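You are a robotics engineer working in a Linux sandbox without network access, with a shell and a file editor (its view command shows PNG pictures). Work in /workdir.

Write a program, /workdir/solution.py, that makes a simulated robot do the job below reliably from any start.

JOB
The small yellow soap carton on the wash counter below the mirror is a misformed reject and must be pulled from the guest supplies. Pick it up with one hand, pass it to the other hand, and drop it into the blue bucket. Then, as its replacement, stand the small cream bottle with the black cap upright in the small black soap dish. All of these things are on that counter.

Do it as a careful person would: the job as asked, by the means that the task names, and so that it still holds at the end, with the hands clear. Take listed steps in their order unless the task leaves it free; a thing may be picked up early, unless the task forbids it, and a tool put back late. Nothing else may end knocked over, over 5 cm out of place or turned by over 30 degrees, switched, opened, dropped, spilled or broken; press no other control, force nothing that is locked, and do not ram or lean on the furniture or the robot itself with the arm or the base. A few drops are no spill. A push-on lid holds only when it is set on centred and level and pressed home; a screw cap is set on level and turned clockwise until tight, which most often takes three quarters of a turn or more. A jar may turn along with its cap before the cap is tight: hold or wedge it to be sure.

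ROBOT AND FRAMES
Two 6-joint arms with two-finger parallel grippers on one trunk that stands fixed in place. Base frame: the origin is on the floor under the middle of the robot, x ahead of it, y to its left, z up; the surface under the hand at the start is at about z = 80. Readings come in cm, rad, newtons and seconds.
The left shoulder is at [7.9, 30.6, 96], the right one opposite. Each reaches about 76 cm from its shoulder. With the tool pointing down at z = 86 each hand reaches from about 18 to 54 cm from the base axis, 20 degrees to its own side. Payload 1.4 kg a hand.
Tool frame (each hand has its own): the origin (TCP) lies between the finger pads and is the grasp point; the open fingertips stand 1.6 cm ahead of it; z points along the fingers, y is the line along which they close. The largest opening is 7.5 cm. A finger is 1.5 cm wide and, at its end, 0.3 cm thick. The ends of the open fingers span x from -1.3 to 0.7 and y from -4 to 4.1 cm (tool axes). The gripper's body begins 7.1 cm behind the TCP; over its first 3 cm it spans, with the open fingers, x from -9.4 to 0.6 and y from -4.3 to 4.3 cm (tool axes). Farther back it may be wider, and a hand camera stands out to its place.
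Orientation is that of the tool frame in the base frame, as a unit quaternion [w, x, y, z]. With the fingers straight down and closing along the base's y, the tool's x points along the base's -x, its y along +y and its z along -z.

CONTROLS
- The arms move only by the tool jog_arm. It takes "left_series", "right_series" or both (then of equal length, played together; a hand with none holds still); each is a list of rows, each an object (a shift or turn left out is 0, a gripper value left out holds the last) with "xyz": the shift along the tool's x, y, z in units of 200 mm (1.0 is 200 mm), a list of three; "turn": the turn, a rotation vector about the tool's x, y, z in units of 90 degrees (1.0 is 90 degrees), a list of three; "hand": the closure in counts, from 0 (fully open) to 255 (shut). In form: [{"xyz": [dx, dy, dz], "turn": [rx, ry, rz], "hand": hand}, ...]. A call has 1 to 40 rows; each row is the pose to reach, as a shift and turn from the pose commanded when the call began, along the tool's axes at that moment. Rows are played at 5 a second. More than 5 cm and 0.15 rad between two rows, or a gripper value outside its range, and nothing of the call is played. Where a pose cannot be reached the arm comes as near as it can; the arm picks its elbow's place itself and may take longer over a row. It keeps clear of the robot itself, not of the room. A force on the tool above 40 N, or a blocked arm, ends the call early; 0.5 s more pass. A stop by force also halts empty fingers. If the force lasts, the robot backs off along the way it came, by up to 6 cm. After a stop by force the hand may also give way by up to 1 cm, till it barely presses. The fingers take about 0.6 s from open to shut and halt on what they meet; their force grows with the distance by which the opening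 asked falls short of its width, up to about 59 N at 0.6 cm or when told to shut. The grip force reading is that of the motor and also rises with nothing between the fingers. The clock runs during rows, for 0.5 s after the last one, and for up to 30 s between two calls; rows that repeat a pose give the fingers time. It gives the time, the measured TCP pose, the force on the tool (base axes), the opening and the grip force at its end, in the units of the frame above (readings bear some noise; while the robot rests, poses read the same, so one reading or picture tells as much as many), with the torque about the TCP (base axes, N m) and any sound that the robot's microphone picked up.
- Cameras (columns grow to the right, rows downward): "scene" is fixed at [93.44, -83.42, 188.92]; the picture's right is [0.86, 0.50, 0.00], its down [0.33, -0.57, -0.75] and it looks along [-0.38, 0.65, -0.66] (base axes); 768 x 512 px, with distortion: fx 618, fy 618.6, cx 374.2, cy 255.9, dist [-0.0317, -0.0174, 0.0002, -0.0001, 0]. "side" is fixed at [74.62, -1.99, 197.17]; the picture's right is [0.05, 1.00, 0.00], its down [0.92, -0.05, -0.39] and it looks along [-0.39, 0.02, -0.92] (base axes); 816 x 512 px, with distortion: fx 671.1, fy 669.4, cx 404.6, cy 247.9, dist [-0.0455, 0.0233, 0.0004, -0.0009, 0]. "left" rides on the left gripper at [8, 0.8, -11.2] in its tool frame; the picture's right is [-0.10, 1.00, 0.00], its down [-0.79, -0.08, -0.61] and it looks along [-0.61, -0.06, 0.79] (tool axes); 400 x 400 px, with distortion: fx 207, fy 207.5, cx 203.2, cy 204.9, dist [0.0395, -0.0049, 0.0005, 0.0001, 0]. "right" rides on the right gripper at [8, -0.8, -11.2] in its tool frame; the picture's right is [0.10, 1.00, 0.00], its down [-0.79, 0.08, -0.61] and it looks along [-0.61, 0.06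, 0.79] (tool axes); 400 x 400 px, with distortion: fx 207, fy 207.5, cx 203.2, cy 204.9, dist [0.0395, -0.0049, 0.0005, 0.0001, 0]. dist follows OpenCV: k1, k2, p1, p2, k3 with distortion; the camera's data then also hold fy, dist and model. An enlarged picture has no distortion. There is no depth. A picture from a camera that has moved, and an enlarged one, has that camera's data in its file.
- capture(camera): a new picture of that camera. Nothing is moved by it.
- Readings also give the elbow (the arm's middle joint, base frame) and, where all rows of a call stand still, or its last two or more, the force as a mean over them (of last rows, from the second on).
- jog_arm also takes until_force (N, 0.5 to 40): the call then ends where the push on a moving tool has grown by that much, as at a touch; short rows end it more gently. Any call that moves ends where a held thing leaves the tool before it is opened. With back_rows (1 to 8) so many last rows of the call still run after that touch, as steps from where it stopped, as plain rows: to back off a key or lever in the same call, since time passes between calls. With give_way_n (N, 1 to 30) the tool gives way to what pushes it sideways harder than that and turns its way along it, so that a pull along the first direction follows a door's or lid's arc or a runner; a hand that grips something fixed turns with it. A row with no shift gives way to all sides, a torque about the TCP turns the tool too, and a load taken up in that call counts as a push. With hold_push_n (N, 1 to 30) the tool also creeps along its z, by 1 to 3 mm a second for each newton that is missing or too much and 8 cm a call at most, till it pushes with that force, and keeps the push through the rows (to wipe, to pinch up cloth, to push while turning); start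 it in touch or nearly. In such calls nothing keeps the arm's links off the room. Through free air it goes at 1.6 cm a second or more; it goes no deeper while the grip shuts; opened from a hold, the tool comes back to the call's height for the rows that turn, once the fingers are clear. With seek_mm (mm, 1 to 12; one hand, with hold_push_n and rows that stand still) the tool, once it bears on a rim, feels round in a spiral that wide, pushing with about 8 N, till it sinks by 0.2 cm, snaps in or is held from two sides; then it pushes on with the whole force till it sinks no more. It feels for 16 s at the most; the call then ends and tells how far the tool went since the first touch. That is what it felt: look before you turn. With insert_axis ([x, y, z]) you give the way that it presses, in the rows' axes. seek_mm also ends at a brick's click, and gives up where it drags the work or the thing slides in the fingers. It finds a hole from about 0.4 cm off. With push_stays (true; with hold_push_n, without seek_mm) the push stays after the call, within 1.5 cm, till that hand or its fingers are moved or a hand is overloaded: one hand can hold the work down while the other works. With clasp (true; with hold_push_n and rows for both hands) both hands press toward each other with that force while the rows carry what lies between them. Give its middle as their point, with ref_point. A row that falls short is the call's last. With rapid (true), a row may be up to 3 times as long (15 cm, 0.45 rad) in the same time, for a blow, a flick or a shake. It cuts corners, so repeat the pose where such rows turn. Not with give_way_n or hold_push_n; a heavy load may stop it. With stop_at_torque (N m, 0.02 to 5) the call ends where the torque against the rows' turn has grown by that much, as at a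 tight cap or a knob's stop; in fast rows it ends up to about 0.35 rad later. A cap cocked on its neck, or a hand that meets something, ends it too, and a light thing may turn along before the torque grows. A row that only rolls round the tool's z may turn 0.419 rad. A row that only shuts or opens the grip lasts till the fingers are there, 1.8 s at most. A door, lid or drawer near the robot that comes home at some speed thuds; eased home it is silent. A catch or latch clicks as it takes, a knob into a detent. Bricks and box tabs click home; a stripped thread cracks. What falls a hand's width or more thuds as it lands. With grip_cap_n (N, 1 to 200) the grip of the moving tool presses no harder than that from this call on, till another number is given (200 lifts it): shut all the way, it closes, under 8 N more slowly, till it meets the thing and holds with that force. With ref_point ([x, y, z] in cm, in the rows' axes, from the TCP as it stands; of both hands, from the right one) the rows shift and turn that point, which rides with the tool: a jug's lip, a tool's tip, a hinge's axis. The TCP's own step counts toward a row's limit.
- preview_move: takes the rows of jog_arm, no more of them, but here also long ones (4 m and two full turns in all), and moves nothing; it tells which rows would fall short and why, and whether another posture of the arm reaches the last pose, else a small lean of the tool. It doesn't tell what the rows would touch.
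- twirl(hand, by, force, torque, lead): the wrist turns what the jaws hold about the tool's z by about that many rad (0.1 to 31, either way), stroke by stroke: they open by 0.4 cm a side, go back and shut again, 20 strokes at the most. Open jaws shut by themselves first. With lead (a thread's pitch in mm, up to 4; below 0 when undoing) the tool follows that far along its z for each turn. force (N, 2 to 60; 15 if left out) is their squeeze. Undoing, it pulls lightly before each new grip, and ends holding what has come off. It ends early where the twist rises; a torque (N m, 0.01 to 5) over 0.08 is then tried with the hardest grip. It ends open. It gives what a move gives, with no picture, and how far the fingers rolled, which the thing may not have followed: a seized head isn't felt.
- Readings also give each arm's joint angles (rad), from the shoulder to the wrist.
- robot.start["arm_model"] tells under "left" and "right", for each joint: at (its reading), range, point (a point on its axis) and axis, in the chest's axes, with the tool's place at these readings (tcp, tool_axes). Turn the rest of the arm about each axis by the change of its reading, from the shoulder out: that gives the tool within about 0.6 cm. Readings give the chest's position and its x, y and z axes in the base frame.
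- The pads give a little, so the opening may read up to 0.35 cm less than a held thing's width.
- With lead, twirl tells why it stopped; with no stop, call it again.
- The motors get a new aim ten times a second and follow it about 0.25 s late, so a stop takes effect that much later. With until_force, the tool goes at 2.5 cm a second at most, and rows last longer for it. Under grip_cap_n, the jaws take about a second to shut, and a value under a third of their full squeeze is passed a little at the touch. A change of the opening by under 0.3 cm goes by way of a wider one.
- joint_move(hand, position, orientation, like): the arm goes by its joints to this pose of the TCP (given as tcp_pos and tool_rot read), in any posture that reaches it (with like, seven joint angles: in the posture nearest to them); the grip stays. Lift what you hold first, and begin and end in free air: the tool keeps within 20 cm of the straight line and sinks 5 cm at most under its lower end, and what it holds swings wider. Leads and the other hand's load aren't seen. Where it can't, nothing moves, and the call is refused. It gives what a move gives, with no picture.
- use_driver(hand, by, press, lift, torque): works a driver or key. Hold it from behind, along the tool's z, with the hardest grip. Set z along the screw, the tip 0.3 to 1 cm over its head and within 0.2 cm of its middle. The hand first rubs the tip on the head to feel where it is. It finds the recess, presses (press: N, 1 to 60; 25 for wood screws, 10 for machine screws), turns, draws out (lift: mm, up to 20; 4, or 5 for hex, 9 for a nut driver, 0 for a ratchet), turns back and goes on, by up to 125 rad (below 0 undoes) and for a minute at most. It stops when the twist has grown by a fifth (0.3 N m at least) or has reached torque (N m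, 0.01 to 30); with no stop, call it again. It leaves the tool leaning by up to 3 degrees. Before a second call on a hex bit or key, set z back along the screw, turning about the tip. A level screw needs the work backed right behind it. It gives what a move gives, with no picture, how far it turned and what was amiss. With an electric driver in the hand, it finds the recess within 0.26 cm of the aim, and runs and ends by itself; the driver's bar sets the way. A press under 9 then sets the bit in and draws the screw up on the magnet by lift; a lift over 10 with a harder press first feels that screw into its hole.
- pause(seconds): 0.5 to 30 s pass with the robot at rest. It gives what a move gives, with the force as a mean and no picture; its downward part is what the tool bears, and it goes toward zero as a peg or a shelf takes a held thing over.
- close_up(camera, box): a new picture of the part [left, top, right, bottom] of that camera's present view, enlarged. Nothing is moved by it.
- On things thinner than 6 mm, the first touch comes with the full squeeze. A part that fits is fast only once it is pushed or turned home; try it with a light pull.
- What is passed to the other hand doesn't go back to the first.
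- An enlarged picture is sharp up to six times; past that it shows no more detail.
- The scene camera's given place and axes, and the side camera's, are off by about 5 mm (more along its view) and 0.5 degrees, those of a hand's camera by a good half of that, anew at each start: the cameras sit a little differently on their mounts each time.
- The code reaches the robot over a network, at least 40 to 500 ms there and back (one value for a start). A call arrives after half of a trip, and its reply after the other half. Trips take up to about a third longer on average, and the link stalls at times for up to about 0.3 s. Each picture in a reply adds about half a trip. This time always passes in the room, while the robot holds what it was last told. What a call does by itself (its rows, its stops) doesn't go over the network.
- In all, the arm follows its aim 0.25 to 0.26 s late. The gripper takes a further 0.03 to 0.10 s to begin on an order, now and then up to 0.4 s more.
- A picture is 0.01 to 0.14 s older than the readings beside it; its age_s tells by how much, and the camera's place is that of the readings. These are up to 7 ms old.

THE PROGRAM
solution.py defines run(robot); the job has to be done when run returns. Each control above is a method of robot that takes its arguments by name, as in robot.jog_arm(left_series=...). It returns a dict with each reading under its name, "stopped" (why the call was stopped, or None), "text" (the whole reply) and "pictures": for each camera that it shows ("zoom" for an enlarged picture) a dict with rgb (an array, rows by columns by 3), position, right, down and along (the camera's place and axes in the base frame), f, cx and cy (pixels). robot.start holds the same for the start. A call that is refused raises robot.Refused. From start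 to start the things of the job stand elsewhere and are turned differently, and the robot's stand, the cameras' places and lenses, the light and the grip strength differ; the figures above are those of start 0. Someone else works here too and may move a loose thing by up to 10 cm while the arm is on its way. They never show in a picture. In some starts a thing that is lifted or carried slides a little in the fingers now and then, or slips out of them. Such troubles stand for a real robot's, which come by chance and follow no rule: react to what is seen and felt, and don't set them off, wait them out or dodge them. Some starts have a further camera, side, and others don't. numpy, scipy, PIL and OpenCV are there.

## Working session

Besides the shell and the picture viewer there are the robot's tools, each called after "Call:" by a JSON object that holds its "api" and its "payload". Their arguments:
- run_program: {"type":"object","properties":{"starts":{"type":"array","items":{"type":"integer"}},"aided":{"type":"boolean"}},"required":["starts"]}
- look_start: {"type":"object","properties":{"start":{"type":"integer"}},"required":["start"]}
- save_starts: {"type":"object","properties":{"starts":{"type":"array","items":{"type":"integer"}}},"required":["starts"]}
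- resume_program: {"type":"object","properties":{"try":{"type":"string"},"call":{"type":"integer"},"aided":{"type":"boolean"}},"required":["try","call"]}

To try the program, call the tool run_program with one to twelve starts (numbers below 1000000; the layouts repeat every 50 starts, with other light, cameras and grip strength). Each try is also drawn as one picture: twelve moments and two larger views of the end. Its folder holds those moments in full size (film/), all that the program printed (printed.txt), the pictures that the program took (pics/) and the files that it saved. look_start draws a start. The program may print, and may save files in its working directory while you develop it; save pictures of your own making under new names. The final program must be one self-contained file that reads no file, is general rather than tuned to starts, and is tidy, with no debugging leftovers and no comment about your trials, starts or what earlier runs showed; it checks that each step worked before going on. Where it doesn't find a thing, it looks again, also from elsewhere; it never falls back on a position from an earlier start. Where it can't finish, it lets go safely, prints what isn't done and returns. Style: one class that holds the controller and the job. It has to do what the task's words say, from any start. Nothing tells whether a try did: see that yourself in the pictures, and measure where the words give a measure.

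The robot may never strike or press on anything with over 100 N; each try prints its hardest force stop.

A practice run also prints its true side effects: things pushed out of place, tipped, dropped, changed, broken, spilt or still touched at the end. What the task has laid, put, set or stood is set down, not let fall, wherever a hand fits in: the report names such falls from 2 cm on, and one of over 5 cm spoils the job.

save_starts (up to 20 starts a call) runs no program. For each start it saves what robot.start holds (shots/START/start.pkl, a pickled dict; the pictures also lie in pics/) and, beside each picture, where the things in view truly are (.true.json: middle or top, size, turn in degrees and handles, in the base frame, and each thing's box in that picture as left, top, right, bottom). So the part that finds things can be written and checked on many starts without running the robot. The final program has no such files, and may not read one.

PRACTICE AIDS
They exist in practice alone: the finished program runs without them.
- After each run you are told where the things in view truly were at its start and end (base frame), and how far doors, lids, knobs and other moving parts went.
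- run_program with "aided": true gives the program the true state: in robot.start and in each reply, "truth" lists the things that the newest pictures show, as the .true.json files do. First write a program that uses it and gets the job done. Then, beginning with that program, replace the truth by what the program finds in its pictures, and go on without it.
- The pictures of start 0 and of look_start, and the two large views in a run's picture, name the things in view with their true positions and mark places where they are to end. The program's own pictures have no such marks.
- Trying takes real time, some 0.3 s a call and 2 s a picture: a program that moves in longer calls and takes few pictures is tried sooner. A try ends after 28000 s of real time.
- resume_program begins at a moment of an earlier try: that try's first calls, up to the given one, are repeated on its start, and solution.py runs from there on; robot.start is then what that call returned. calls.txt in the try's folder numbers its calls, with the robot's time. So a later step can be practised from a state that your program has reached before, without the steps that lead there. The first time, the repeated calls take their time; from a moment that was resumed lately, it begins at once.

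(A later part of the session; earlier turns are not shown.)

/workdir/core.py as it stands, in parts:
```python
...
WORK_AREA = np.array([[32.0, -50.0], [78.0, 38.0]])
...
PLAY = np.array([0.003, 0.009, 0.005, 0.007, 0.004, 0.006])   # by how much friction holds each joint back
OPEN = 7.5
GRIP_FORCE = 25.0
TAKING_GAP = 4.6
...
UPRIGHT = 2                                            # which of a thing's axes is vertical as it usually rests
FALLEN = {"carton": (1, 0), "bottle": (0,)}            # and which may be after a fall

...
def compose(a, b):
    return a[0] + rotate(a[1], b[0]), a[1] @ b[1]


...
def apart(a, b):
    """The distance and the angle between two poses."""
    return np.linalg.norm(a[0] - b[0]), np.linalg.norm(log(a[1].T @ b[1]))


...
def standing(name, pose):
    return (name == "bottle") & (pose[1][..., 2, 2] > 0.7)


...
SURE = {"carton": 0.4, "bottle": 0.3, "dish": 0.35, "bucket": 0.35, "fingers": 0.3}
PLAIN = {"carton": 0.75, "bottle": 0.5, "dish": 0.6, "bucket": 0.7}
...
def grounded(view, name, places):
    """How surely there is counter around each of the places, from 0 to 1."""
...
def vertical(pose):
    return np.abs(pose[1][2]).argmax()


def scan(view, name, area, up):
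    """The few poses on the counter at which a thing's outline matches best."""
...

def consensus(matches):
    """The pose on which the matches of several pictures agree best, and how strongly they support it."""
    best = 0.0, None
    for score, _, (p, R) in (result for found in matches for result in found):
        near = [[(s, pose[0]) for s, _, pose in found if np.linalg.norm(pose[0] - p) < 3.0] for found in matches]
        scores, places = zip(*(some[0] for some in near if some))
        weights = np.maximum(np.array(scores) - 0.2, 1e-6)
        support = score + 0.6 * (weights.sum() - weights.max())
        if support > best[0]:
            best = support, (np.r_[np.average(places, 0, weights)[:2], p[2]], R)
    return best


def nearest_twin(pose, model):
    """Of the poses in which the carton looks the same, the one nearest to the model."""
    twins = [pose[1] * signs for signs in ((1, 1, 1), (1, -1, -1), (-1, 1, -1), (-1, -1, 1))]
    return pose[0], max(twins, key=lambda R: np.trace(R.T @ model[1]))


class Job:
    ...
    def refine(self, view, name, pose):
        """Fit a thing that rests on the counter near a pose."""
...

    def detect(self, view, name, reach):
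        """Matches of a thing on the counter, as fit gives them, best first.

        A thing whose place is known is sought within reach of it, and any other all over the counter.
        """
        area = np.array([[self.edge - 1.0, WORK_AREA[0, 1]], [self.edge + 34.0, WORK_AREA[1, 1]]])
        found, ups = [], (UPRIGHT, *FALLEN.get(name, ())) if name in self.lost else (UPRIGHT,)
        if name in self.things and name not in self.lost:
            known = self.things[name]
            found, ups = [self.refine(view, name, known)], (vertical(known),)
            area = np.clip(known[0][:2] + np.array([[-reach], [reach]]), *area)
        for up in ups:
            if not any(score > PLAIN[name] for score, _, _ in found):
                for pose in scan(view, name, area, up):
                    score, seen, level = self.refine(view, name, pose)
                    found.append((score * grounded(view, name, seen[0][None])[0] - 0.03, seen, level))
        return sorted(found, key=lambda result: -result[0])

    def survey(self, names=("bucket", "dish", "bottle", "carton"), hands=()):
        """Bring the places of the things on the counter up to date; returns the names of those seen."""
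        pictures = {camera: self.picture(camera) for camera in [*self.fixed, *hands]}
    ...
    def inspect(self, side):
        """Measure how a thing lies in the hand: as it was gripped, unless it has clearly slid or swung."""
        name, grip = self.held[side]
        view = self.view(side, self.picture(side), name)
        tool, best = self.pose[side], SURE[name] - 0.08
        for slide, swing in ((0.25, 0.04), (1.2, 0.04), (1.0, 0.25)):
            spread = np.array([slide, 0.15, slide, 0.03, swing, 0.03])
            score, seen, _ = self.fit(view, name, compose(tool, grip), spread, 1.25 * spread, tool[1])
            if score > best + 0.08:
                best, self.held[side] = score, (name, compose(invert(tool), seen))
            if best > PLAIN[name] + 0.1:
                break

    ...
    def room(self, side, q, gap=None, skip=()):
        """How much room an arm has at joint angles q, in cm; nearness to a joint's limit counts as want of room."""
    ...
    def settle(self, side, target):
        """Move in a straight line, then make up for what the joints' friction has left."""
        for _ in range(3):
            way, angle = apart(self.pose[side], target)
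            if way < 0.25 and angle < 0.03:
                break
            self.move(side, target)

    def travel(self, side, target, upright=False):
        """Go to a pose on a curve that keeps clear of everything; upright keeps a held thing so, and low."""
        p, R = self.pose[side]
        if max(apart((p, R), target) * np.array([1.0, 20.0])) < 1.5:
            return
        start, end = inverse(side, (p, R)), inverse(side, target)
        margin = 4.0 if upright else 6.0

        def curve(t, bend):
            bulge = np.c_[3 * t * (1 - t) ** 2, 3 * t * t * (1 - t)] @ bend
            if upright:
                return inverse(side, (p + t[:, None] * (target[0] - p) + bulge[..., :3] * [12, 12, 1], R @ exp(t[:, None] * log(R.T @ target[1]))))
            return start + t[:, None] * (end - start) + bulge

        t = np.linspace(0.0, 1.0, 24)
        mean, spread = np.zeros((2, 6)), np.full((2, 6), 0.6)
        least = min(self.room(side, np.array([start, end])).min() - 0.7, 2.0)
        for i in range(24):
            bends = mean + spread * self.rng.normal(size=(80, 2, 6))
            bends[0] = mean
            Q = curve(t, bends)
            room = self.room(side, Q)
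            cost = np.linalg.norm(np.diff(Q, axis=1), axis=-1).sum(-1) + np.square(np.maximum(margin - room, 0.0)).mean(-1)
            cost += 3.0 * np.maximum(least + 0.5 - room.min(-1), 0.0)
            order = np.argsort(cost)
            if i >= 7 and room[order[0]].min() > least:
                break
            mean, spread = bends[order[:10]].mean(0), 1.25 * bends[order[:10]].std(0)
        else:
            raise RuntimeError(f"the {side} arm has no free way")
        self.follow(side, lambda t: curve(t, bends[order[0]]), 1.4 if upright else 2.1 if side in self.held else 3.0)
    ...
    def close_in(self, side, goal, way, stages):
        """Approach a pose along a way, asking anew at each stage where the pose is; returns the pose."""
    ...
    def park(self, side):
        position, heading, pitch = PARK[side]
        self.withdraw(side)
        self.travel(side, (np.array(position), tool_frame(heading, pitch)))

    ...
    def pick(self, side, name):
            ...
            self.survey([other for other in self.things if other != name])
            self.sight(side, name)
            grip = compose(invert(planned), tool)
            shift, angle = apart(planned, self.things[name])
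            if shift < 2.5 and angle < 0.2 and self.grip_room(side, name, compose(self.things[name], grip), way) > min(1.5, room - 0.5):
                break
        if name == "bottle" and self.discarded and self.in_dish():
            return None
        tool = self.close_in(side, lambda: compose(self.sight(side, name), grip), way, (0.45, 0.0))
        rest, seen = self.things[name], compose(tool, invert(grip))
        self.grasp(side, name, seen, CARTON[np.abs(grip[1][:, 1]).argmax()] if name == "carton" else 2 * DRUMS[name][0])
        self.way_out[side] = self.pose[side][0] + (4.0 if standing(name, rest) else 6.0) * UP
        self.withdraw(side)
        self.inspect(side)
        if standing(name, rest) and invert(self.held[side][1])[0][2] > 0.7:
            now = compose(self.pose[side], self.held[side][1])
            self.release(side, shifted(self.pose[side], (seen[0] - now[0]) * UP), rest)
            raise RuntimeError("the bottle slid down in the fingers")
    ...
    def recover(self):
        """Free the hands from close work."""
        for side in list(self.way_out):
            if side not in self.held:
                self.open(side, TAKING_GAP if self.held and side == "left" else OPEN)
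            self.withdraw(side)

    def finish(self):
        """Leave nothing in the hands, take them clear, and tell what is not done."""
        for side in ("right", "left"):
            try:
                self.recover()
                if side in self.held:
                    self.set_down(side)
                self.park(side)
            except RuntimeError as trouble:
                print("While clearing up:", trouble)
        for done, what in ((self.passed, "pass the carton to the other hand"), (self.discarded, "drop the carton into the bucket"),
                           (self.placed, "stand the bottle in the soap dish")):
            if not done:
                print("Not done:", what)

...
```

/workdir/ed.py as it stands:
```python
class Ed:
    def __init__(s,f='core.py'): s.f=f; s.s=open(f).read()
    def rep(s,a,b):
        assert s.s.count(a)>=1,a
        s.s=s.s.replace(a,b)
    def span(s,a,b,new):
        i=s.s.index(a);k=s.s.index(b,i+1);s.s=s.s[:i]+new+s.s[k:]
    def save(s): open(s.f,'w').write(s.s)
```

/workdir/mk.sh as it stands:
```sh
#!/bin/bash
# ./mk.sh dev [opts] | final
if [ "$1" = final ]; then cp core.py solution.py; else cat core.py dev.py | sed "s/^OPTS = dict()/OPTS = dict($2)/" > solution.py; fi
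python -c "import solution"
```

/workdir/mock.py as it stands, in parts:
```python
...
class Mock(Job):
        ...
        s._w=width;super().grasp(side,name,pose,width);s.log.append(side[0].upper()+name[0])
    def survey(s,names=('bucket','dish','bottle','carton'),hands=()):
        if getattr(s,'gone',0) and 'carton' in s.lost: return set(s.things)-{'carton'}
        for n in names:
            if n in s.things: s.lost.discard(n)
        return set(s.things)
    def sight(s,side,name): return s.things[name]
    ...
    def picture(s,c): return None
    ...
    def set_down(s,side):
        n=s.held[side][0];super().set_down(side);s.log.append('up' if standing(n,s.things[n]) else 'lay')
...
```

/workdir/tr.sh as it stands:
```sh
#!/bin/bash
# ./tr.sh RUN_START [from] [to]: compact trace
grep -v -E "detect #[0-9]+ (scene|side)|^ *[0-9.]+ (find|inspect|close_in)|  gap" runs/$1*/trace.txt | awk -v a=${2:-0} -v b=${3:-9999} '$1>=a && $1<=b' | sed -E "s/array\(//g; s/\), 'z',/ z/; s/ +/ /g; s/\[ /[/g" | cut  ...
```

View /workdir/v/m1.png

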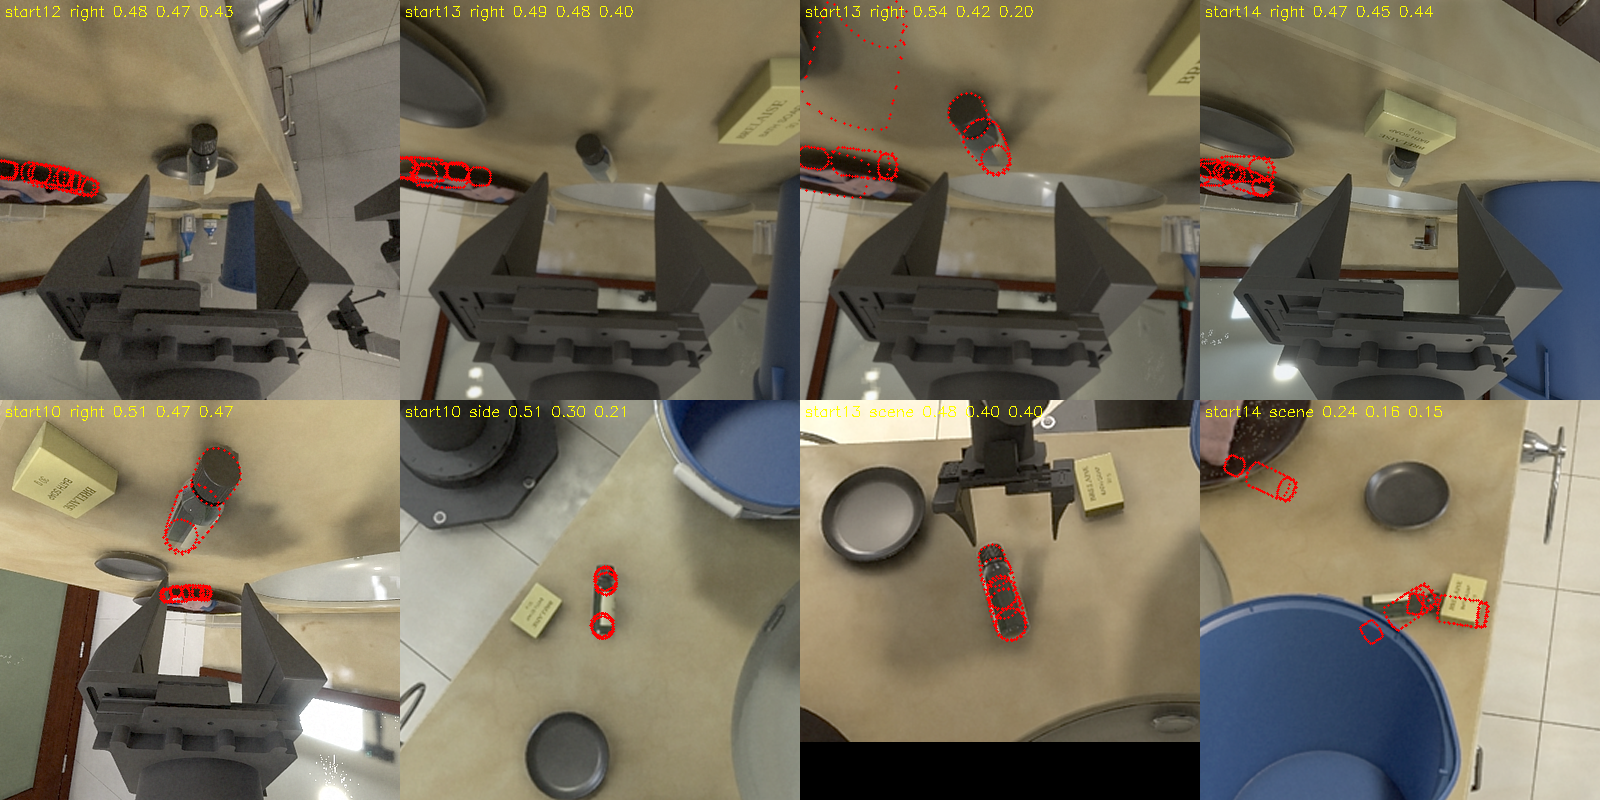

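```bash
cd /workdir && export OMP_NUM_THREADS=1 OPENBLAS_NUM_THREADS=1 MALLOC_TRIM_THRESHOLD_=1000000000 MALLOC_MMAP_THRESHOLD_=1000000000 && python - <<'E'
from ed import *
e=Ed()
e.span('    def detect(self','    def survey(','''    def detect(self, view, name, reach):
        """Matches of a thing on the counter, as fit gives them, best first.

        A thing whose place is known is sought within reach of it, and any other all over the counter.
        """
        area = np.array([[self.edge - 1.0, WORK_AREA[0, 1]], [self.edge + 34.0, WORK_AREA[1, 1]]])
        found, ups, last = [], [UPRIGHT], self.things.get(name)
        if name in self.lost:
            ups += FALLEN.get(name, [])
        elif last:
            found = [self.refine(view, name, last)]
            ups = [vertical(last)] * bool(found[0][0] < PLAIN[name])
            area = np.clip(last[0][:2] + np.array([[-reach], [reach]]), *area)
        for pose in [pose for up in ups for pose in scan(view, name, area, up)]:
            score, seen, level = self.refine(view, name, pose)
            doubt = 0.03 + 0.005 * max(apart(last, level)[0] - 12.0, 0.0) if last else 0.0
            found.append((score * grounded(view, name, seen[0][None])[0] - doubt, seen, level))
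        return sorted(found, key=lambda result: -result[0])

''')
e.rep('FALLEN = {"carton": (1, 0), "bottle": (0,)}            #','FALLEN = {"carton": [1, 0], "bottle": [0]}             #')
e.span('def consensus(','def nearest_twin(','''def consensus(matches):
    """The pose on which the matches of several pictures agree best, and how strongly they support it."""
    best = 0.0, None
    for score, _, pose in (result for found in matches for result in found):
        near = [[(s, other[0]) for s, _, other in found if apart(pose, other)[0] < 3.0 and vertical(pose) == vertical(other)]
                for found in matches]
        scores, places = zip(*(some[0] for some in near if some))
        weights = np.maximum(np.array(scores) - 0.2, 1e-6)
        support = score + 0.6 * (weights.sum() - weights.max())
        if support > best[0]:
            best = support, (np.r_[np.average(places, 0, weights)[:2], pose[0][2]], pose[1])
    return best


''')
e.rep('''        name, grip = self.held[side]
        view = self.view(side, self.picture(side), name)
        tool, best = self.pose[side], SURE[name] - 0.08
''','''        name, grip = self.held[side]
        if name == "bottle" and abs(grip[1][:, 2] @ CAMERA_RAY) > 0.65:
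            return
        view = self.view(side, self.picture(side), name)
        tool, best = self.pose[side], SURE[name] - 0.08
''')
e.rep('''        """Measure how a thing lies in the hand: as it was gripped, unless it has clearly slid or swung."""
''','''        """Measure how a thing lies in the hand: as it was gripped, unless it has clearly slid or swung.

        A bottle that points at the camera can't be measured.
        """
''')
e.rep('''OPEN = 7.5
''','''CAMERA_RAY = np.array([-0.58, 0.0, 0.81])                     # from a hand's camera to its fingertips
OPEN = 7.5
''')
e.rep('''        tool = self.close_in(side, lambda: compose(self.sight(side, name), grip), way, (0.45, 0.0))
''','''        lying = name == "bottle" and not standing(name, planned)
        tool = self.close_in(side, lambda: compose(self.sight(side, name), grip), way, (1.0,) if lying else (0.45, 0.0))
        if lying:
            self.settle(side, tool)
''')
e.rep('''        margin = 4.0 if upright else 6.0
''','''        margin, skip = (4.0, ["dish"]) if upright else (6.0, [])
''')
e.rep('''np.array([start, end])).min() - 0.7''','''np.array([start, end]), skip=skip).min() - 0.7''')
e.rep('''            room = self.room(side, Q)
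''','''            room = self.room(side, Q, skip=skip)
''')
e.rep('[12, 12, 1]','[12, 12, 0]')
e.span('        for side in ("right", "left"):\n            try:','        for done, what','''        for side in ("right", "left", "right", "left"):
            try:
                self.recover()
                if side in self.held:
                    self.set_down(side)
                self.park(side)
            except RuntimeError as trouble:
                print("While clearing up:", trouble)
''')
e.save()
E
time python mock.py plain 2
```

```text
plain ok 40 of 40 time 11.3 worst slack 1.1 high [88.65 88.65 88.65]
[('Rc Lc Rb', 40)]
Counter()
[[47.0, -19.0, 89.0], [47.0, -19.0, 89.0], [54.0, -19.0, 89.0], [54.0, -19.0, 89.0], [51.0, -11.0, 89.0], [51.0, -11.0, 89.0], [51.0, -11.0, 89.0], [51.0, -11.0, 89.0], [51.0, -11.0, 89.0], [51.0, -11.0, 89.0], [51.0, -13.0, 91.0], [51.0, -13.0, 91.0], [51.0, -11.0, 89.0], [51.0, -11.0, 89.0], [51.0, -11.0, 89.0], [51.0, -11.0, 89.0], [49.0, -11.0, 89.0], [49.0, -11.0, 89.0], [51.0, -11.0, 89.0], [51.0, -11.0, 89.0], [50.0, -13.0, 89.0], [50.0, -13.0, 89.0], [51.0, -13.0, 89.0], [51.0, -13.0, 89.0], [49.0, -22.0, 89.0], [49.0, -22.0, 89.0], [51.0, -20.0, 98.0], [51.0, -20.0, 98.0], [50.0, -11.0, 89.0], [50.0, -11.0, 89.0], [51.0, -17.0, 89.0], [51.0, -17.0, 89.0], [51.0, -11.0, 89.0], [51.0, -11.0, 89.0], [51.0, -11.0, 90.0], [51.0, -11.0, 90.0], [50.0, -11.0, 90.0], [50.0, -11.0, 90.0], [51.0, -11.0, 89.0], [51.0, -11.0, 89.0]]
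real	3m49.172s
user	7m9.427s
sys	0m2.020s
```

```bash
cd /workdir && ./mk.sh dev
```

```text
(no output)
```

Call:
{"api": "run_program", "payload": {"starts": [1,2,10,11,12,13], "aided": true}}

```text
start 1: the program ran to its end; ended at 177 s after 92 calls; force stops 0; side effects: none; picture: runs/011_start1/film.png
truly, at the start (base frame, cm): soap box middle [54.5, -4.5, 80.8], turned -57.0 degrees; bucket middle [52.3, 17.4, 93.2], turned 175.0 degrees; shower gel bottle middle [65.1, -9.9, 84.5], turned -145.0 degrees; soap dish top [47.2, -33.3, 80.5], turned -132.0 degrees; soap dish middle [47.2, -33.3, 80.8], turned -132.0 degrees; bucket handle middle [53.5, 30.6, 103.8], turned to 93.0 degrees (shut 93.0, open -93.0); towel ring middle [36.0, -50.0, 67.0], turned to 0.0 degrees (shut 0.0, open 100.0); bottle cap middle [65.1, -9.9, 88.6], turned -145.0 degrees; squeegee middle [75.3, 46.8, 81.2], turned 90.0 degrees; top drawer middle [63.2, 40.2, 58.0], slid to 0.0 (shut 0.0, open 38.0)
truly, at the end (base frame, cm): soap box middle [55.8, 17.7, 82.5], turned 0.0 degrees; bucket middle [52.3, 17.4, 93.2], turned 175.0 degrees; shower gel bottle middle [47.4, -33.4, 85.0], turned -145.0 degrees; soap dish top [47.2, -33.3, 80.5], turned -132.0 degrees; bottle cap middle [47.4, -33.4, 89.1], turned -145.0 degrees; soap dish middle [47.2, -33.3, 80.8], turned -132.0 degrees; bucket handle middle [53.5, 30.6, 103.8], turned to 93.0 degrees (shut 93.0, open -93.0); towel ring middle [36.0, -50.0, 67.0], turned to 0.0 degrees (shut 0.0, open 100.0)
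truly, parts that move: bucket handle turns from 93 (shut) to -93 (open) degrees: 93 at the start, 93 to 93 on the way, 93 at the end; towel ring turns from 0 (shut) to 100 (open) degrees: 0 at the start, 0 to 0 on the way, 0 at the end; top drawer slides from 0 (shut) to 380 (open) mm: 0 at the start, 0 to 0 on the way, 0 at the end; basin stopper slides from 0 (shut) to 13 (open) mm: 13 at the start, 13 to 13 on the way, 13 at the end
END 177.1 passed True discarded True placed True pics 48

start 2: the program ran to its end; ended at 188 s after 98 calls; force stops 0; side effects: none; picture: runs/011_start2/film.png
truly, at the start (base frame, cm): soap box middle [49.0, 2.3, 80.8], turned -174.0 degrees; bucket middle [56.9, 21.8, 93.2], turned 97.0 degrees; shower gel bottle middle [58.5, -0.4, 84.5], turned 68.0 degrees; soap dish top [61.4, -30.5, 80.5], turned -3.0 degrees; soap dish middle [61.4, -30.5, 80.8], turned -3.0 degrees; towel ring middle [36.0, -40.0, 67.0], turned to 0.0 degrees (shut 0.0, open 100.0); bottle cap middle [58.5, -0.4, 88.6], turned 68.0 degrees; squeegee middle [75.3, 56.8, 81.2], turned 90.0 degrees; bucket handle middle [70.1, 23.3, 103.8], turned to 93.0 degrees (shut 93.0, open -93.0); top drawer middle [63.2, 50.2, 58.0], slid to 0.0 (shut 0.0, open 38.0); cleaning cloth middle [83.6, -34.5, 81.8], its own corners [[82.1, -26.4, 80.7], [83.5, -38.7, 81.4], [83.6, -33.8, 83.1], [83.0, -29.6, 80.9]], 35% lying open
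truly, at the end (base frame, cm): soap box middle [61.6, 21.0, 82.5], turned -141.0 degrees; bucket middle [56.9, 21.8, 93.2], turned 97.0 degrees; shower gel bottle middle [60.9, -35.5, 85.0], turned 43.0 degrees; soap dish top [61.1, -35.0, 80.5], turned -2.0 degrees; bottle cap middle [60.9, -35.5, 89.1], turned 43.0 degrees; soap dish middle [61.1, -35.0, 80.8], turned -2.0 degrees; towel ring middle [36.0, -40.0, 67.0], turned to 0.0 degrees (shut 0.0, open 100.0)
truly, parts that move: towel ring turns from 0 (shut) to 100 (open) degrees: 0 at the start, 0 to 0 on the way, 0 at the end; bucket handle turns from 93 (shut) to -93 (open) degrees: 93 at the start, 93 to 93 on the way, 93 at the end; top drawer slides from 0 (shut) to 380 (open) mm: 0 at the start, 0 to 0 on the way, 0 at the end; right cupboard door turns from 0 (shut) to 100 (open) degrees: 0 at the start, 0 to 0 on the way, 0 at the end
END 188.2 passed True discarded True placed True pics 51

start 10: the program ran to its end; ended at 208 s after 98 calls; force stops 0; side effects: none; picture: runs/011_start10/film.png
truly, at the start (base frame, cm): soap box middle [49.7, -23.2, 80.8], turned -88.0 degrees; bucket middle [60.0, 12.9, 93.2], turned -1.0 degrees; shower gel bottle middle [68.9, -7.6, 84.5], turned 77.0 degrees; soap dish top [64.0, -35.3, 80.5], turned 178.0 degrees; soap dish middle [64.0, -35.3, 80.8], turned 178.0 degrees; towel ring middle [41.0, -50.0, 67.0], turned to 0.0 degrees (shut 0.0, open 100.0); bottle cap middle [68.9, -7.6, 88.6], turned 77.0 degrees; bucket handle middle [59.8, -0.4, 103.8], turned to 93.0 degrees (shut 93.0, open -93.0); squeegee middle [80.3, 46.8, 81.2], turned 90.0 degrees; top drawer middle [68.2, 40.2, 58.0], slid to 0.0 (shut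 0.0, open 38.0)
truly, at the end (base frame, cm): soap box middle [64.8, 10.4, 82.5], turned -51.0 degrees; bucket middle [60.0, 12.9, 93.2], turned -1.0 degrees; shower gel bottle middle [63.7, -35.7, 85.0], turned 77.0 degrees; soap dish top [64.0, -35.3, 80.5], turned 178.0 degrees; bottle cap middle [63.7, -35.7, 89.1], turned 77.0 degrees; soap dish middle [64.0, -35.3, 80.8], turned 178.0 degrees; bucket handle middle [59.8, -0.4, 103.8], turned to 93.0 degrees (shut 93.0, open -93.0); towel ring middle [41.0, -50.0, 67.0], turned to 0.0 degrees (shut 0.0, open 100.0)
truly, parts that move: towel ring turns from 0 (shut) to 100 (open) degrees: 0 at the start, 0 to 0 on the way, 0 at the end; bucket handle turns from 93 (shut) to -93 (open) degrees: 93 at the start, 93 to 93 on the way, 93 at the end; top drawer slides from 0 (shut) to 380 (open) mm: 0 at the start, 0 to 0 on the way, 0 at the end; right cupboard door turns from 0 (shut) to 100 (open) degrees: 0 at the start, 0 to 0 on the way, 0 at the end; basin stopper slides from 0 (shut) to 13 (open) mm: 13 at the start, 13 to 13 on the way, 13 at the end
Setback: the thing has moved
END 207.7 passed True discarded True placed True pics 54

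start 11: the program ran to its end; ended at 275 s after 145 calls; force stops 0; side effects: none; picture: runs/011_start11/film.png
truly, at the start (base frame, cm): soap box middle [50.3, -12.9, 80.8], turned 159.0 degrees; bucket middle [55.4, 13.2, 93.2], turned 107.0 degrees; shower gel bottle middle [63.8, -7.7, 84.5], turned 177.0 degrees; soap dish top [62.4, -18.2, 80.5], turned -156.0 degrees; soap dish middle [62.4, -18.2, 80.8], turned -156.0 degrees; towel ring middle [36.0, -50.0, 67.0], turned to 0.0 degrees (shut 0.0, open 100.0); bottle cap middle [63.8, -7.7, 88.6], turned 177.0 degrees; bucket handle middle [68.1, 17.1, 103.8], turned to 93.0 degrees (shut 93.0, open -93.0)
truly, at the end (base frame, cm): soap box middle [48.5, 12.3, 82.6], turned -23.0 degrees; bucket middle [55.4, 13.2, 93.2], turned 107.0 degrees; shower gel bottle middle [61.9, -18.0, 85.0], turned -171.0 degrees; soap dish top [62.4, -18.2, 80.5], turned -156.0 degrees; bottle cap middle [61.9, -18.0, 89.1], turned -171.0 degrees; soap dish middle [62.4, -18.2, 80.8], turned -156.0 degrees; towel ring middle [36.0, -50.0, 67.0], turned to 0.0 degrees (shut 0.0, open 100.0)
truly, parts that move: towel ring turns from 0 (shut) to 100 (open) degrees: 0 at the start, 0 to 0 on the way, 0 at the end; bucket handle turns from 93 (shut) to -93 (open) degrees: 93 at the start, 93 to 93 on the way, 93 at the end; right cupboard door turns from 0 (shut) to 100 (open) degrees: 0 at the start, 0 to 0 on the way, 0 at the end; basin stopper slides from 0 (shut) to 13 (open) mm: 13 at the start, 13 to 13 on the way, 13 at the end
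Setback: the carton slipped out of the right hand
Setback: the bottle does not stand in the dish
END 275.4 passed True discarded True placed True pics 79

start 12: the program ran to its end; ended at 270 s after 128 calls; force stops 0; side effects: none; picture: runs/011_start12/film.png
truly, at the start (base frame, cm): soap box middle [38.7, -24.7, 80.8], turned 132.0 degrees; bucket middle [48.4, 11.6, 93.2], turned -98.0 degrees; shower gel bottle middle [56.2, -11.9, 84.5], turned -72.0 degrees; soap dish top [45.4, -38.4, 80.5], turned 70.0 degrees; soap dish middle [45.4, -38.4, 80.8], turned 70.0 degrees; bucket handle middle [35.3, 13.4, 103.8], turned to 93.0 degrees (shut 93.0, open -93.0); bottle cap middle [56.2, -11.9, 88.6], turned -72.0 degrees; towel ring middle [31.0, -50.0, 67.0], turned to 0.0 degrees (shut 0.0, open 100.0); squeegee middle [70.3, 46.8, 81.2], turned 90.0 degrees; cleaning cloth middle [78.6, -44.5, 81.8], its own corners [[77.1, -36.4, 80.7], [78.5, -48.7, 81.4], [78.6, -43.8, 83.1], [78.0, -39.6, 80.9]], 35% lying open; top drawer middle [58.2, 40.2, 58.0], slid to 0.0 (shut 0.0, open 38.0); round tray middle [79.2, -44.5, 81.5], turned -90.0 degrees
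truly, at the end (base frame, cm): soap box middle [45.9, 14.1, 83.4], turned 93.0 degrees; bucket middle [48.4, 11.6, 93.2], turned -98.0 degrees; shower gel bottle middle [45.6, -39.6, 85.0], turned -82.0 degrees; soap dish top [45.4, -38.4, 80.5], turned 70.0 degrees; bottle cap middle [45.6, -39.6, 89.1], turned -82.0 degrees; soap dish middle [45.4, -38.4, 80.8], turned 70.0 degrees; bucket handle middle [35.3, 13.4, 103.8], turned to 93.0 degrees (shut 93.0, open -93.0); towel ring middle [31.0, -50.0, 67.0], turned to 0.0 degrees (shut 0.0, open 100.0)
truly, parts that move: bucket handle turns from 93 (shut) to -93 (open) degrees: 93 at the start, 93 to 93 on the way, 93 at the end; towel ring turns from 0 (shut) to 100 (open) degrees: 0 at the start, 0 to 0 on the way, 0 at the end; top drawer slides from 0 (shut) to 380 (open) mm: 0 at the start, 0 to 0 on the way, 0 at the end; right cupboard door turns from 0 (shut) to 100 (open) degrees: 0 at the start, 0 to 0 on the way, 0 at the end; basin stopper slides from 0 (shut) to 13 (open) mm: 13 at the start, 13 to 13 on the way, 13 at the end
Setback: the right hand does not see the carton where it was
Setback: the right hand does not see the carton where it was
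END 269.9 passed True discarded True placed True pics 70

start 13: the program ran to its end; ended at 185 s after 90 calls; force stops 0; side effects: none; picture: runs/011_start13/film.png
truly, at the start (base frame, cm): soap box middle [43.2, -6.0, 80.8], turned -168.0 degrees; bucket middle [51.0, 17.2, 93.2], turned -166.0 degrees; shower gel bottle middle [51.2, -10.5, 84.5], turned -83.0 degrees; soap dish top [45.4, -29.4, 80.5], turned 45.0 degrees; soap dish middle [45.4, -29.4, 80.8], turned 45.0 degrees; bucket handle middle [47.9, 30.1, 103.8], turned to 93.0 degrees (shut 93.0, open -93.0); bottle cap middle [51.2, -10.5, 88.6], turned -83.0 degrees; towel ring middle [31.0, -45.0, 67.0], turned to 0.0 degrees (shut 0.0, open 100.0); squeegee middle [70.3, 51.8, 81.2], turned 90.0 degrees; top drawer middle [58.2, 45.2, 58.0], slid to 0.0 (shut 0.0, open 38.0); cleaning cloth middle [78.6, -39.5, 81.8], its own corners [[77.1, -31.4, 80.7], [78.5, -43.7, 81.4], [78.6, -38.8, 83.1], [78.0, -34.6, 80.9]], 35% lying open; round tray middle [79.2, -39.5, 81.5], turned -90.0 degrees; sponge middle [79.0, 44.0, 81.6]
truly, at the end (base frame, cm): soap box middle [51.1, 23.5, 81.2], turned -127.0 degrees; bucket middle [51.0, 17.2, 93.2], turned -166.0 degrees; shower gel bottle middle [45.6, -29.3, 85.0], turned -83.0 degrees; soap dish top [45.4, -29.4, 80.5], turned 45.0 degrees; bottle cap middle [45.6, -29.3, 89.1], turned -83.0 degrees; bucket handle middle [47.9, 30.1, 103.8], turned to 93.0 degrees (shut 93.0, open -93.0); soap dish middle [45.4, -29.4, 80.8], turned 45.0 degrees; towel ring middle [31.0, -45.0, 67.0], turned to 0.0 degrees (shut 0.0, open 100.0)
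truly, parts that move: bucket handle turns from 93 (shut) to -93 (open) degrees: 93 at the start, 93 to 93 on the way, 93 at the end; towel ring turns from 0 (shut) to 100 (open) degrees: 0 at the start, 0 to 0 on the way, 0 at the end; top drawer slides from 0 (shut) to 380 (open) mm: 0 at the start, 0 to 0 on the way, 0 at the end; right cupboard door turns from 0 (shut) to 100 (open) degrees: 0 at the start, 0 to 0 on the way, 0 at the end
END 184.7 passed True discarded True placed True pics 49
```

```bash
cd /workdir; grep -E "dish" runs/011_start2/trace.txt | cut -c1-120; echo; grep -n "!!" runs/011_start1[012]/trace.txt; ./tr.sh 011_start12 0 130
```

```text
   4.2   detect #5 scene dish 0.68 [ 61.89 -29.84  80.8 ] err [0.49 0.66 0.  ] swing [0. 0. 0.]
   4.2   detect #6 side dish 0.84 [ 61.59 -30.83  80.8 ] err [ 0.19 -0.33  0.  ] swing [0. 0. 0.]
  11.9   detect #8 scene dish 0.68 [ 61.9  -29.84  80.8 ] err [0.5  0.66 0.  ] swing [0. 0. 0.]
  11.9   detect #9 side dish 0.84 [ 61.48 -30.83  80.8 ] err [ 0.08 -0.33  0.  ] swing [0. 0. 0.]
  22.9   detect #10 scene dish 0.71 [ 61.91 -29.85  80.8 ] err [0.51 0.65 0.  ] swing [0. 0. 0.]
  22.9   detect #11 side dish 0.85 [ 61.48 -30.83  80.8 ] err [ 0.08 -0.33  0.  ] swing [0. 0. 0.]
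  90.4   detect #26 scene dish 0.69 [ 61.92 -29.86  80.8 ] err [0.52 0.64 0.  ] swing [0. 0. 0.]
  90.4   detect #27 side dish 0.85 [ 61.48 -30.83  80.8 ] err [ 0.08 -0.33  0.  ] swing [0. 0. 0.]
 116.0   detect #30 scene dish 0.69 [ 61.9  -29.85  80.8 ] err [0.5  0.65 0.  ] swing [0. 0. 0.]
 116.0   detect #31 side dish 0.84 [ 61.48 -30.84  80.8 ] err [ 0.08 -0.34  0.  ] swing [0. 0. 0.]
 116.0   detect #32 scene dish 0.69 [ 61.9  -29.86  80.8 ] err [0.5  0.64 0.  ] swing [0. 0. 0.]
 116.0   detect #33 side dish 0.84 [ 61.48 -30.83  80.8 ] err [ 0.08 -0.33  0.  ] swing [0. 0. 0.]
 124.8   detect #34 scene dish 0.62 [ 61.85 -29.8   80.8 ] err [0.45 0.7  0.  ] swing [0. 0. 0.]
 124.8   detect #35 side dish 0.61 [ 61.41 -30.88  80.8 ] err [ 0.01 -0.38  0.  ] swing [0. 0. 0.]
 161.5   detect #43 right dish 0.73 [ 61.12 -35.01  81.35] err [ 0.02 -0.01  0.55] swing [-3.  -3.9  0. ]
 167.4   detect #44 right dish 0.72 [ 61.18 -35.08  81.64] err [ 0.08 -0.08  0.84] swing [-1.7 -3.5  0. ]
 167.4   detect #46 right dish 0.71 [ 61.16 -35.09  81.65] err [ 0.06 -0.09  0.85] swing [-1.7 -3.5  0. ]
 172.0   detect #48 right dish 0.71 [ 61.18 -35.01  81.65] err [ 0.08 -0.01  0.85] swing [-1.9 -3.4  0. ]
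 181.2   detect #50 right dish 0.61 [ 60.97 -35.55  81.63] err [-0.13 -0.55  0.83] swing [-1.8 -3.6  0. ]

runs/011_start10/trace.txt:43:  25.4 !! the thing has moved
runs/011_start11/trace.txt:50:  35.2 !! the carton slipped out of the right hand
runs/011_start11/trace.txt:207: 210.0 !! the bottle does not stand in the dish
runs/011_start12/trace.txt:45:  30.3 !! the right hand does not see the carton where it was
runs/011_start12/trace.txt:73:  57.1 !! the right hand does not see the carton where it was
 0.0 travel right ([32., -32., 106.] z [0.41, 0.15, -0.9 ]))
 4.8 calibrate right 
 4.8 fit #2 right fingers 0.50 [32.28 -32.05 105.93] err swing [0. 0. 0.]
 4.8 mount [0.22 0.11 -0.26]
 4.8 travel left ([24., 42., 106.] z [0.43, 0. , -0.9 ]))
 14.8 calibrate left 
 14.8 fit #7 left fingers 0.46 [23.92 41.98 105.99] err swing [0. 0. 0.]
 14.8 mount [0.05 -0.01 0.08]
 14.8 pick right carton
 14.8 travel left ([24., 42., 106.] z [0.43, 0. , -0.9 ]))
 14.8 open right 7.5
 14.8 travel right ([37.34, -23.28, 88.35] z [0.38, -0.43, -0.82]))
 22.8 detect #12 right carton 0.95 [39.01 -23.9 81.59] err [0.31 0.8 0.79] swing [1.3 -0.7 -0. ]
 22.8 detect #13 right carton 0.95 [38.93 -24.01 81.63] err [0.23 0.69 0.83] swing [2.5 -1.3 0. ]
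 27.5 move right at [38. -22.64 85.64] off [0.11 -0.15 0.05] 0.7 F [0. 0.3 2.5]
 27.5 detect #14 right carton 0.93 [38.94 -24.07 81.47] err [0.24 0.63 0.67] swing [0.9 -1.3 0. ]
 30.3 move right at [37.76 -22.58 82.48] off [-0.11 0.15 0.01] 0.8 F [0.5 -0.8 3.2]
 30.3 detect #15 right carton 0.54 [38.97 -23.9 81.36] err [0.27 0.8 0.56] swing [-1.1 -0.7 -0. ]
 30.3 !! the right hand does not see the carton where it was
 30.3 open right 7.5
 34.3 move right at [37.68 -22.54 88.92] off [-0.21 -0.05 -0.25] 0.7 F [2. -0.1 -1.9]
 34.3 travel left ([24., 42., 106.] z [0.43, 0. , -0.9 ]))
 34.3 travel right ([32., -32., 106.] z [0.41, 0.15, -0.9 ]))
 40.0 detect #18 right carton 0.91 [40.19 -26.89 81.3 ] err [1.49 -2.19 0.5 ] swing [2.6 -0.9 -0. ]
 40.0 pick right carton
 40.0 travel left ([24., 42., 106.] z [0.43, 0. , -0.9 ]))
 40.0 open right 7.5
 40.0 travel right ([37.95, -24.1 , 88.35] z [0.38, -0.43, -0.82]))
 49.4 detect #21 right carton 0.96 [39.06 -23.99 81.61] err [0.36 0.71 0.81] swing [1.3 -0.4 -0. ]
 49.4 detect #22 right carton 0.95 [39.08 -23.94 81.64] err [0.38 0.76 0.84] swing [0.9 -0. -0. ]
 54.4 move right at [37.91 -22.59 85.56] off [-0.02 -0.02 -0.03] 0.4 F [1.4 0.9 1.2]
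 54.4 detect #23 right carton 0.92 [38.97 -23.95 81.39] err [0.27 0.75 0.59] swing [1.3 -1.5 0. ]
 57.1 move right at [37.9 -22.59 82.49] off [-0. 0.01 0.1 ] 0.6 F [2.9 0.7 0.4]
 57.1 detect #24 right carton 0.55 [38.85 -23.88 81.42] err [0.15 0.82 0.62] swing [0.3 -0.8 0. ]
 57.1 !! the right hand does not see the carton where it was
 57.1 open right 7.5
 61.4 move right at [37.66 -22.72 88.92] off [-0.27 -0.15 -0.24] 0.7 F [0.8 -0.8 -2.7]
 61.4 travel left ([24., 42., 106.] z [0.43, 0. , -0.9 ]))
 61.4 travel right ([32., -32., 106.] z [0.41, 0.15, -0.9 ]))
 66.8 detect #27 right carton 0.91 [39.67 -25.06 82.01] err [0.97 -0.36 1.21] swing [-1.8 -1.6 0. ]
 66.8 pick right carton
 66.8 travel left ([24., 42., 106.] z [0.43, 0. , -0.9 ]))
 66.8 open right 7.5
 66.8 travel right ([37.78, -23.46, 88.35] z [0.38, -0.43, -0.82]))
 75.4 detect #30 right carton 0.95 [38.94 -24.03 81.62] err [0.24 0.67 0.82] swing [1.9 -1.2 -0. ]
 75.4 detect #31 right carton 0.96 [39.02 -23.84 81.66] err [0.32 0.86 0.86] swing [0.9 -0.3 0. ]
 80.3 move right at [37.8 -22.49 85.48] off [-0.08 -0.01 -0.12] 0.5 F [-0.1 -0.4 1.7]
 80.3 detect #32 right carton 0.93 [38.91 -23.84 81.49] err [0.21 0.86 0.69] swing [0.8 -1. 0. ]
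 82.8 move right at [37.86 -22.52 82.63] off [0.06 0.01 0.14] 0.3 F [0.3 -0.3 2.4]
 82.8 detect #33 right carton 0.59 [38.94 -23.91 81.36] err [0.24 0.79 0.56] swing [-0.1 -1.4 -0. ]
 82.8 grasp right carton ([38.97, -23.91, 81.4 ] z [-0.03, 0. , 1. ])) 4.2
 90.0 move right at [37.57 -22.71 88.33] off [-0.26 -0.13 -0.12] 0.7 F [0.4 -0.1 -3.7]
 90.0 fit #34 right carton 0.50 [38.95 -23.84 87.32] err [0.25 0.86 0.62] swing [1. 0.3 0.3]
 90.0 fit #34 right carton 0.50 [38.91 -23.8 87.35] err [0.21 0.9 0.65] swing [1.2 0.5 0.3]
 90.0 fit #34 right carton 0.90 [38.95 -23.92 86.27] err [0.25 0.78 -0.43] swing [16.1 15.7 -0.3]
 90.0 grip [-0.07 0.18 2.51] [-158. -0. 85.] true [-0.89 -0.52 2.61] tilt 1
 90.0 hand_over
 90.0 travel right ([51.36, -26.1 , 93.06] z [0.25, 0.8 , -0.54]))
 104.6 fit #35 right carton 0.51 [52.05 -24.04 91.91] err [0.05 -0.24 -0.59] swing [1.5 0.4 1.3]
 104.6 fit #35 right carton 0.52 [52.06 -24.09 91.89] err [0.06 -0.29 -0.61] swing [1.1 0.4 1.1]
 104.6 fit #35 right carton 0.87 [52.01 -23.92 92.93] err [0.01 -0.12 0.43] swing [22.3 -4.8 3.2]
 104.6 grip [-0.6 -0.02 1.64] [171. -0. -52.] true [-0.61 0.08 2.24] tilt 23
 104.6 open left 4.6
 106.8 travel left ([44.88, -21.23, 93. ] z [0.97, -0.24, 0.05]))
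 126.1 fit #36 left carton 0.80 [51.62 -24.29 93.82] err [-0.38 -0.39 1.32] swing [-2.1 2.8 0. ]
 128.8 move left at [47.88 -21.98 93.94] off [-0.1 0.01 -0.21] 0.6 F [-3.3 4.7 1.6]
 128.8 fit #37 left carton 0.79 [52.26 -23.95 93.87] err [0.26 -0.05 1.47] swing [-1.9 1.9 0. ]
```

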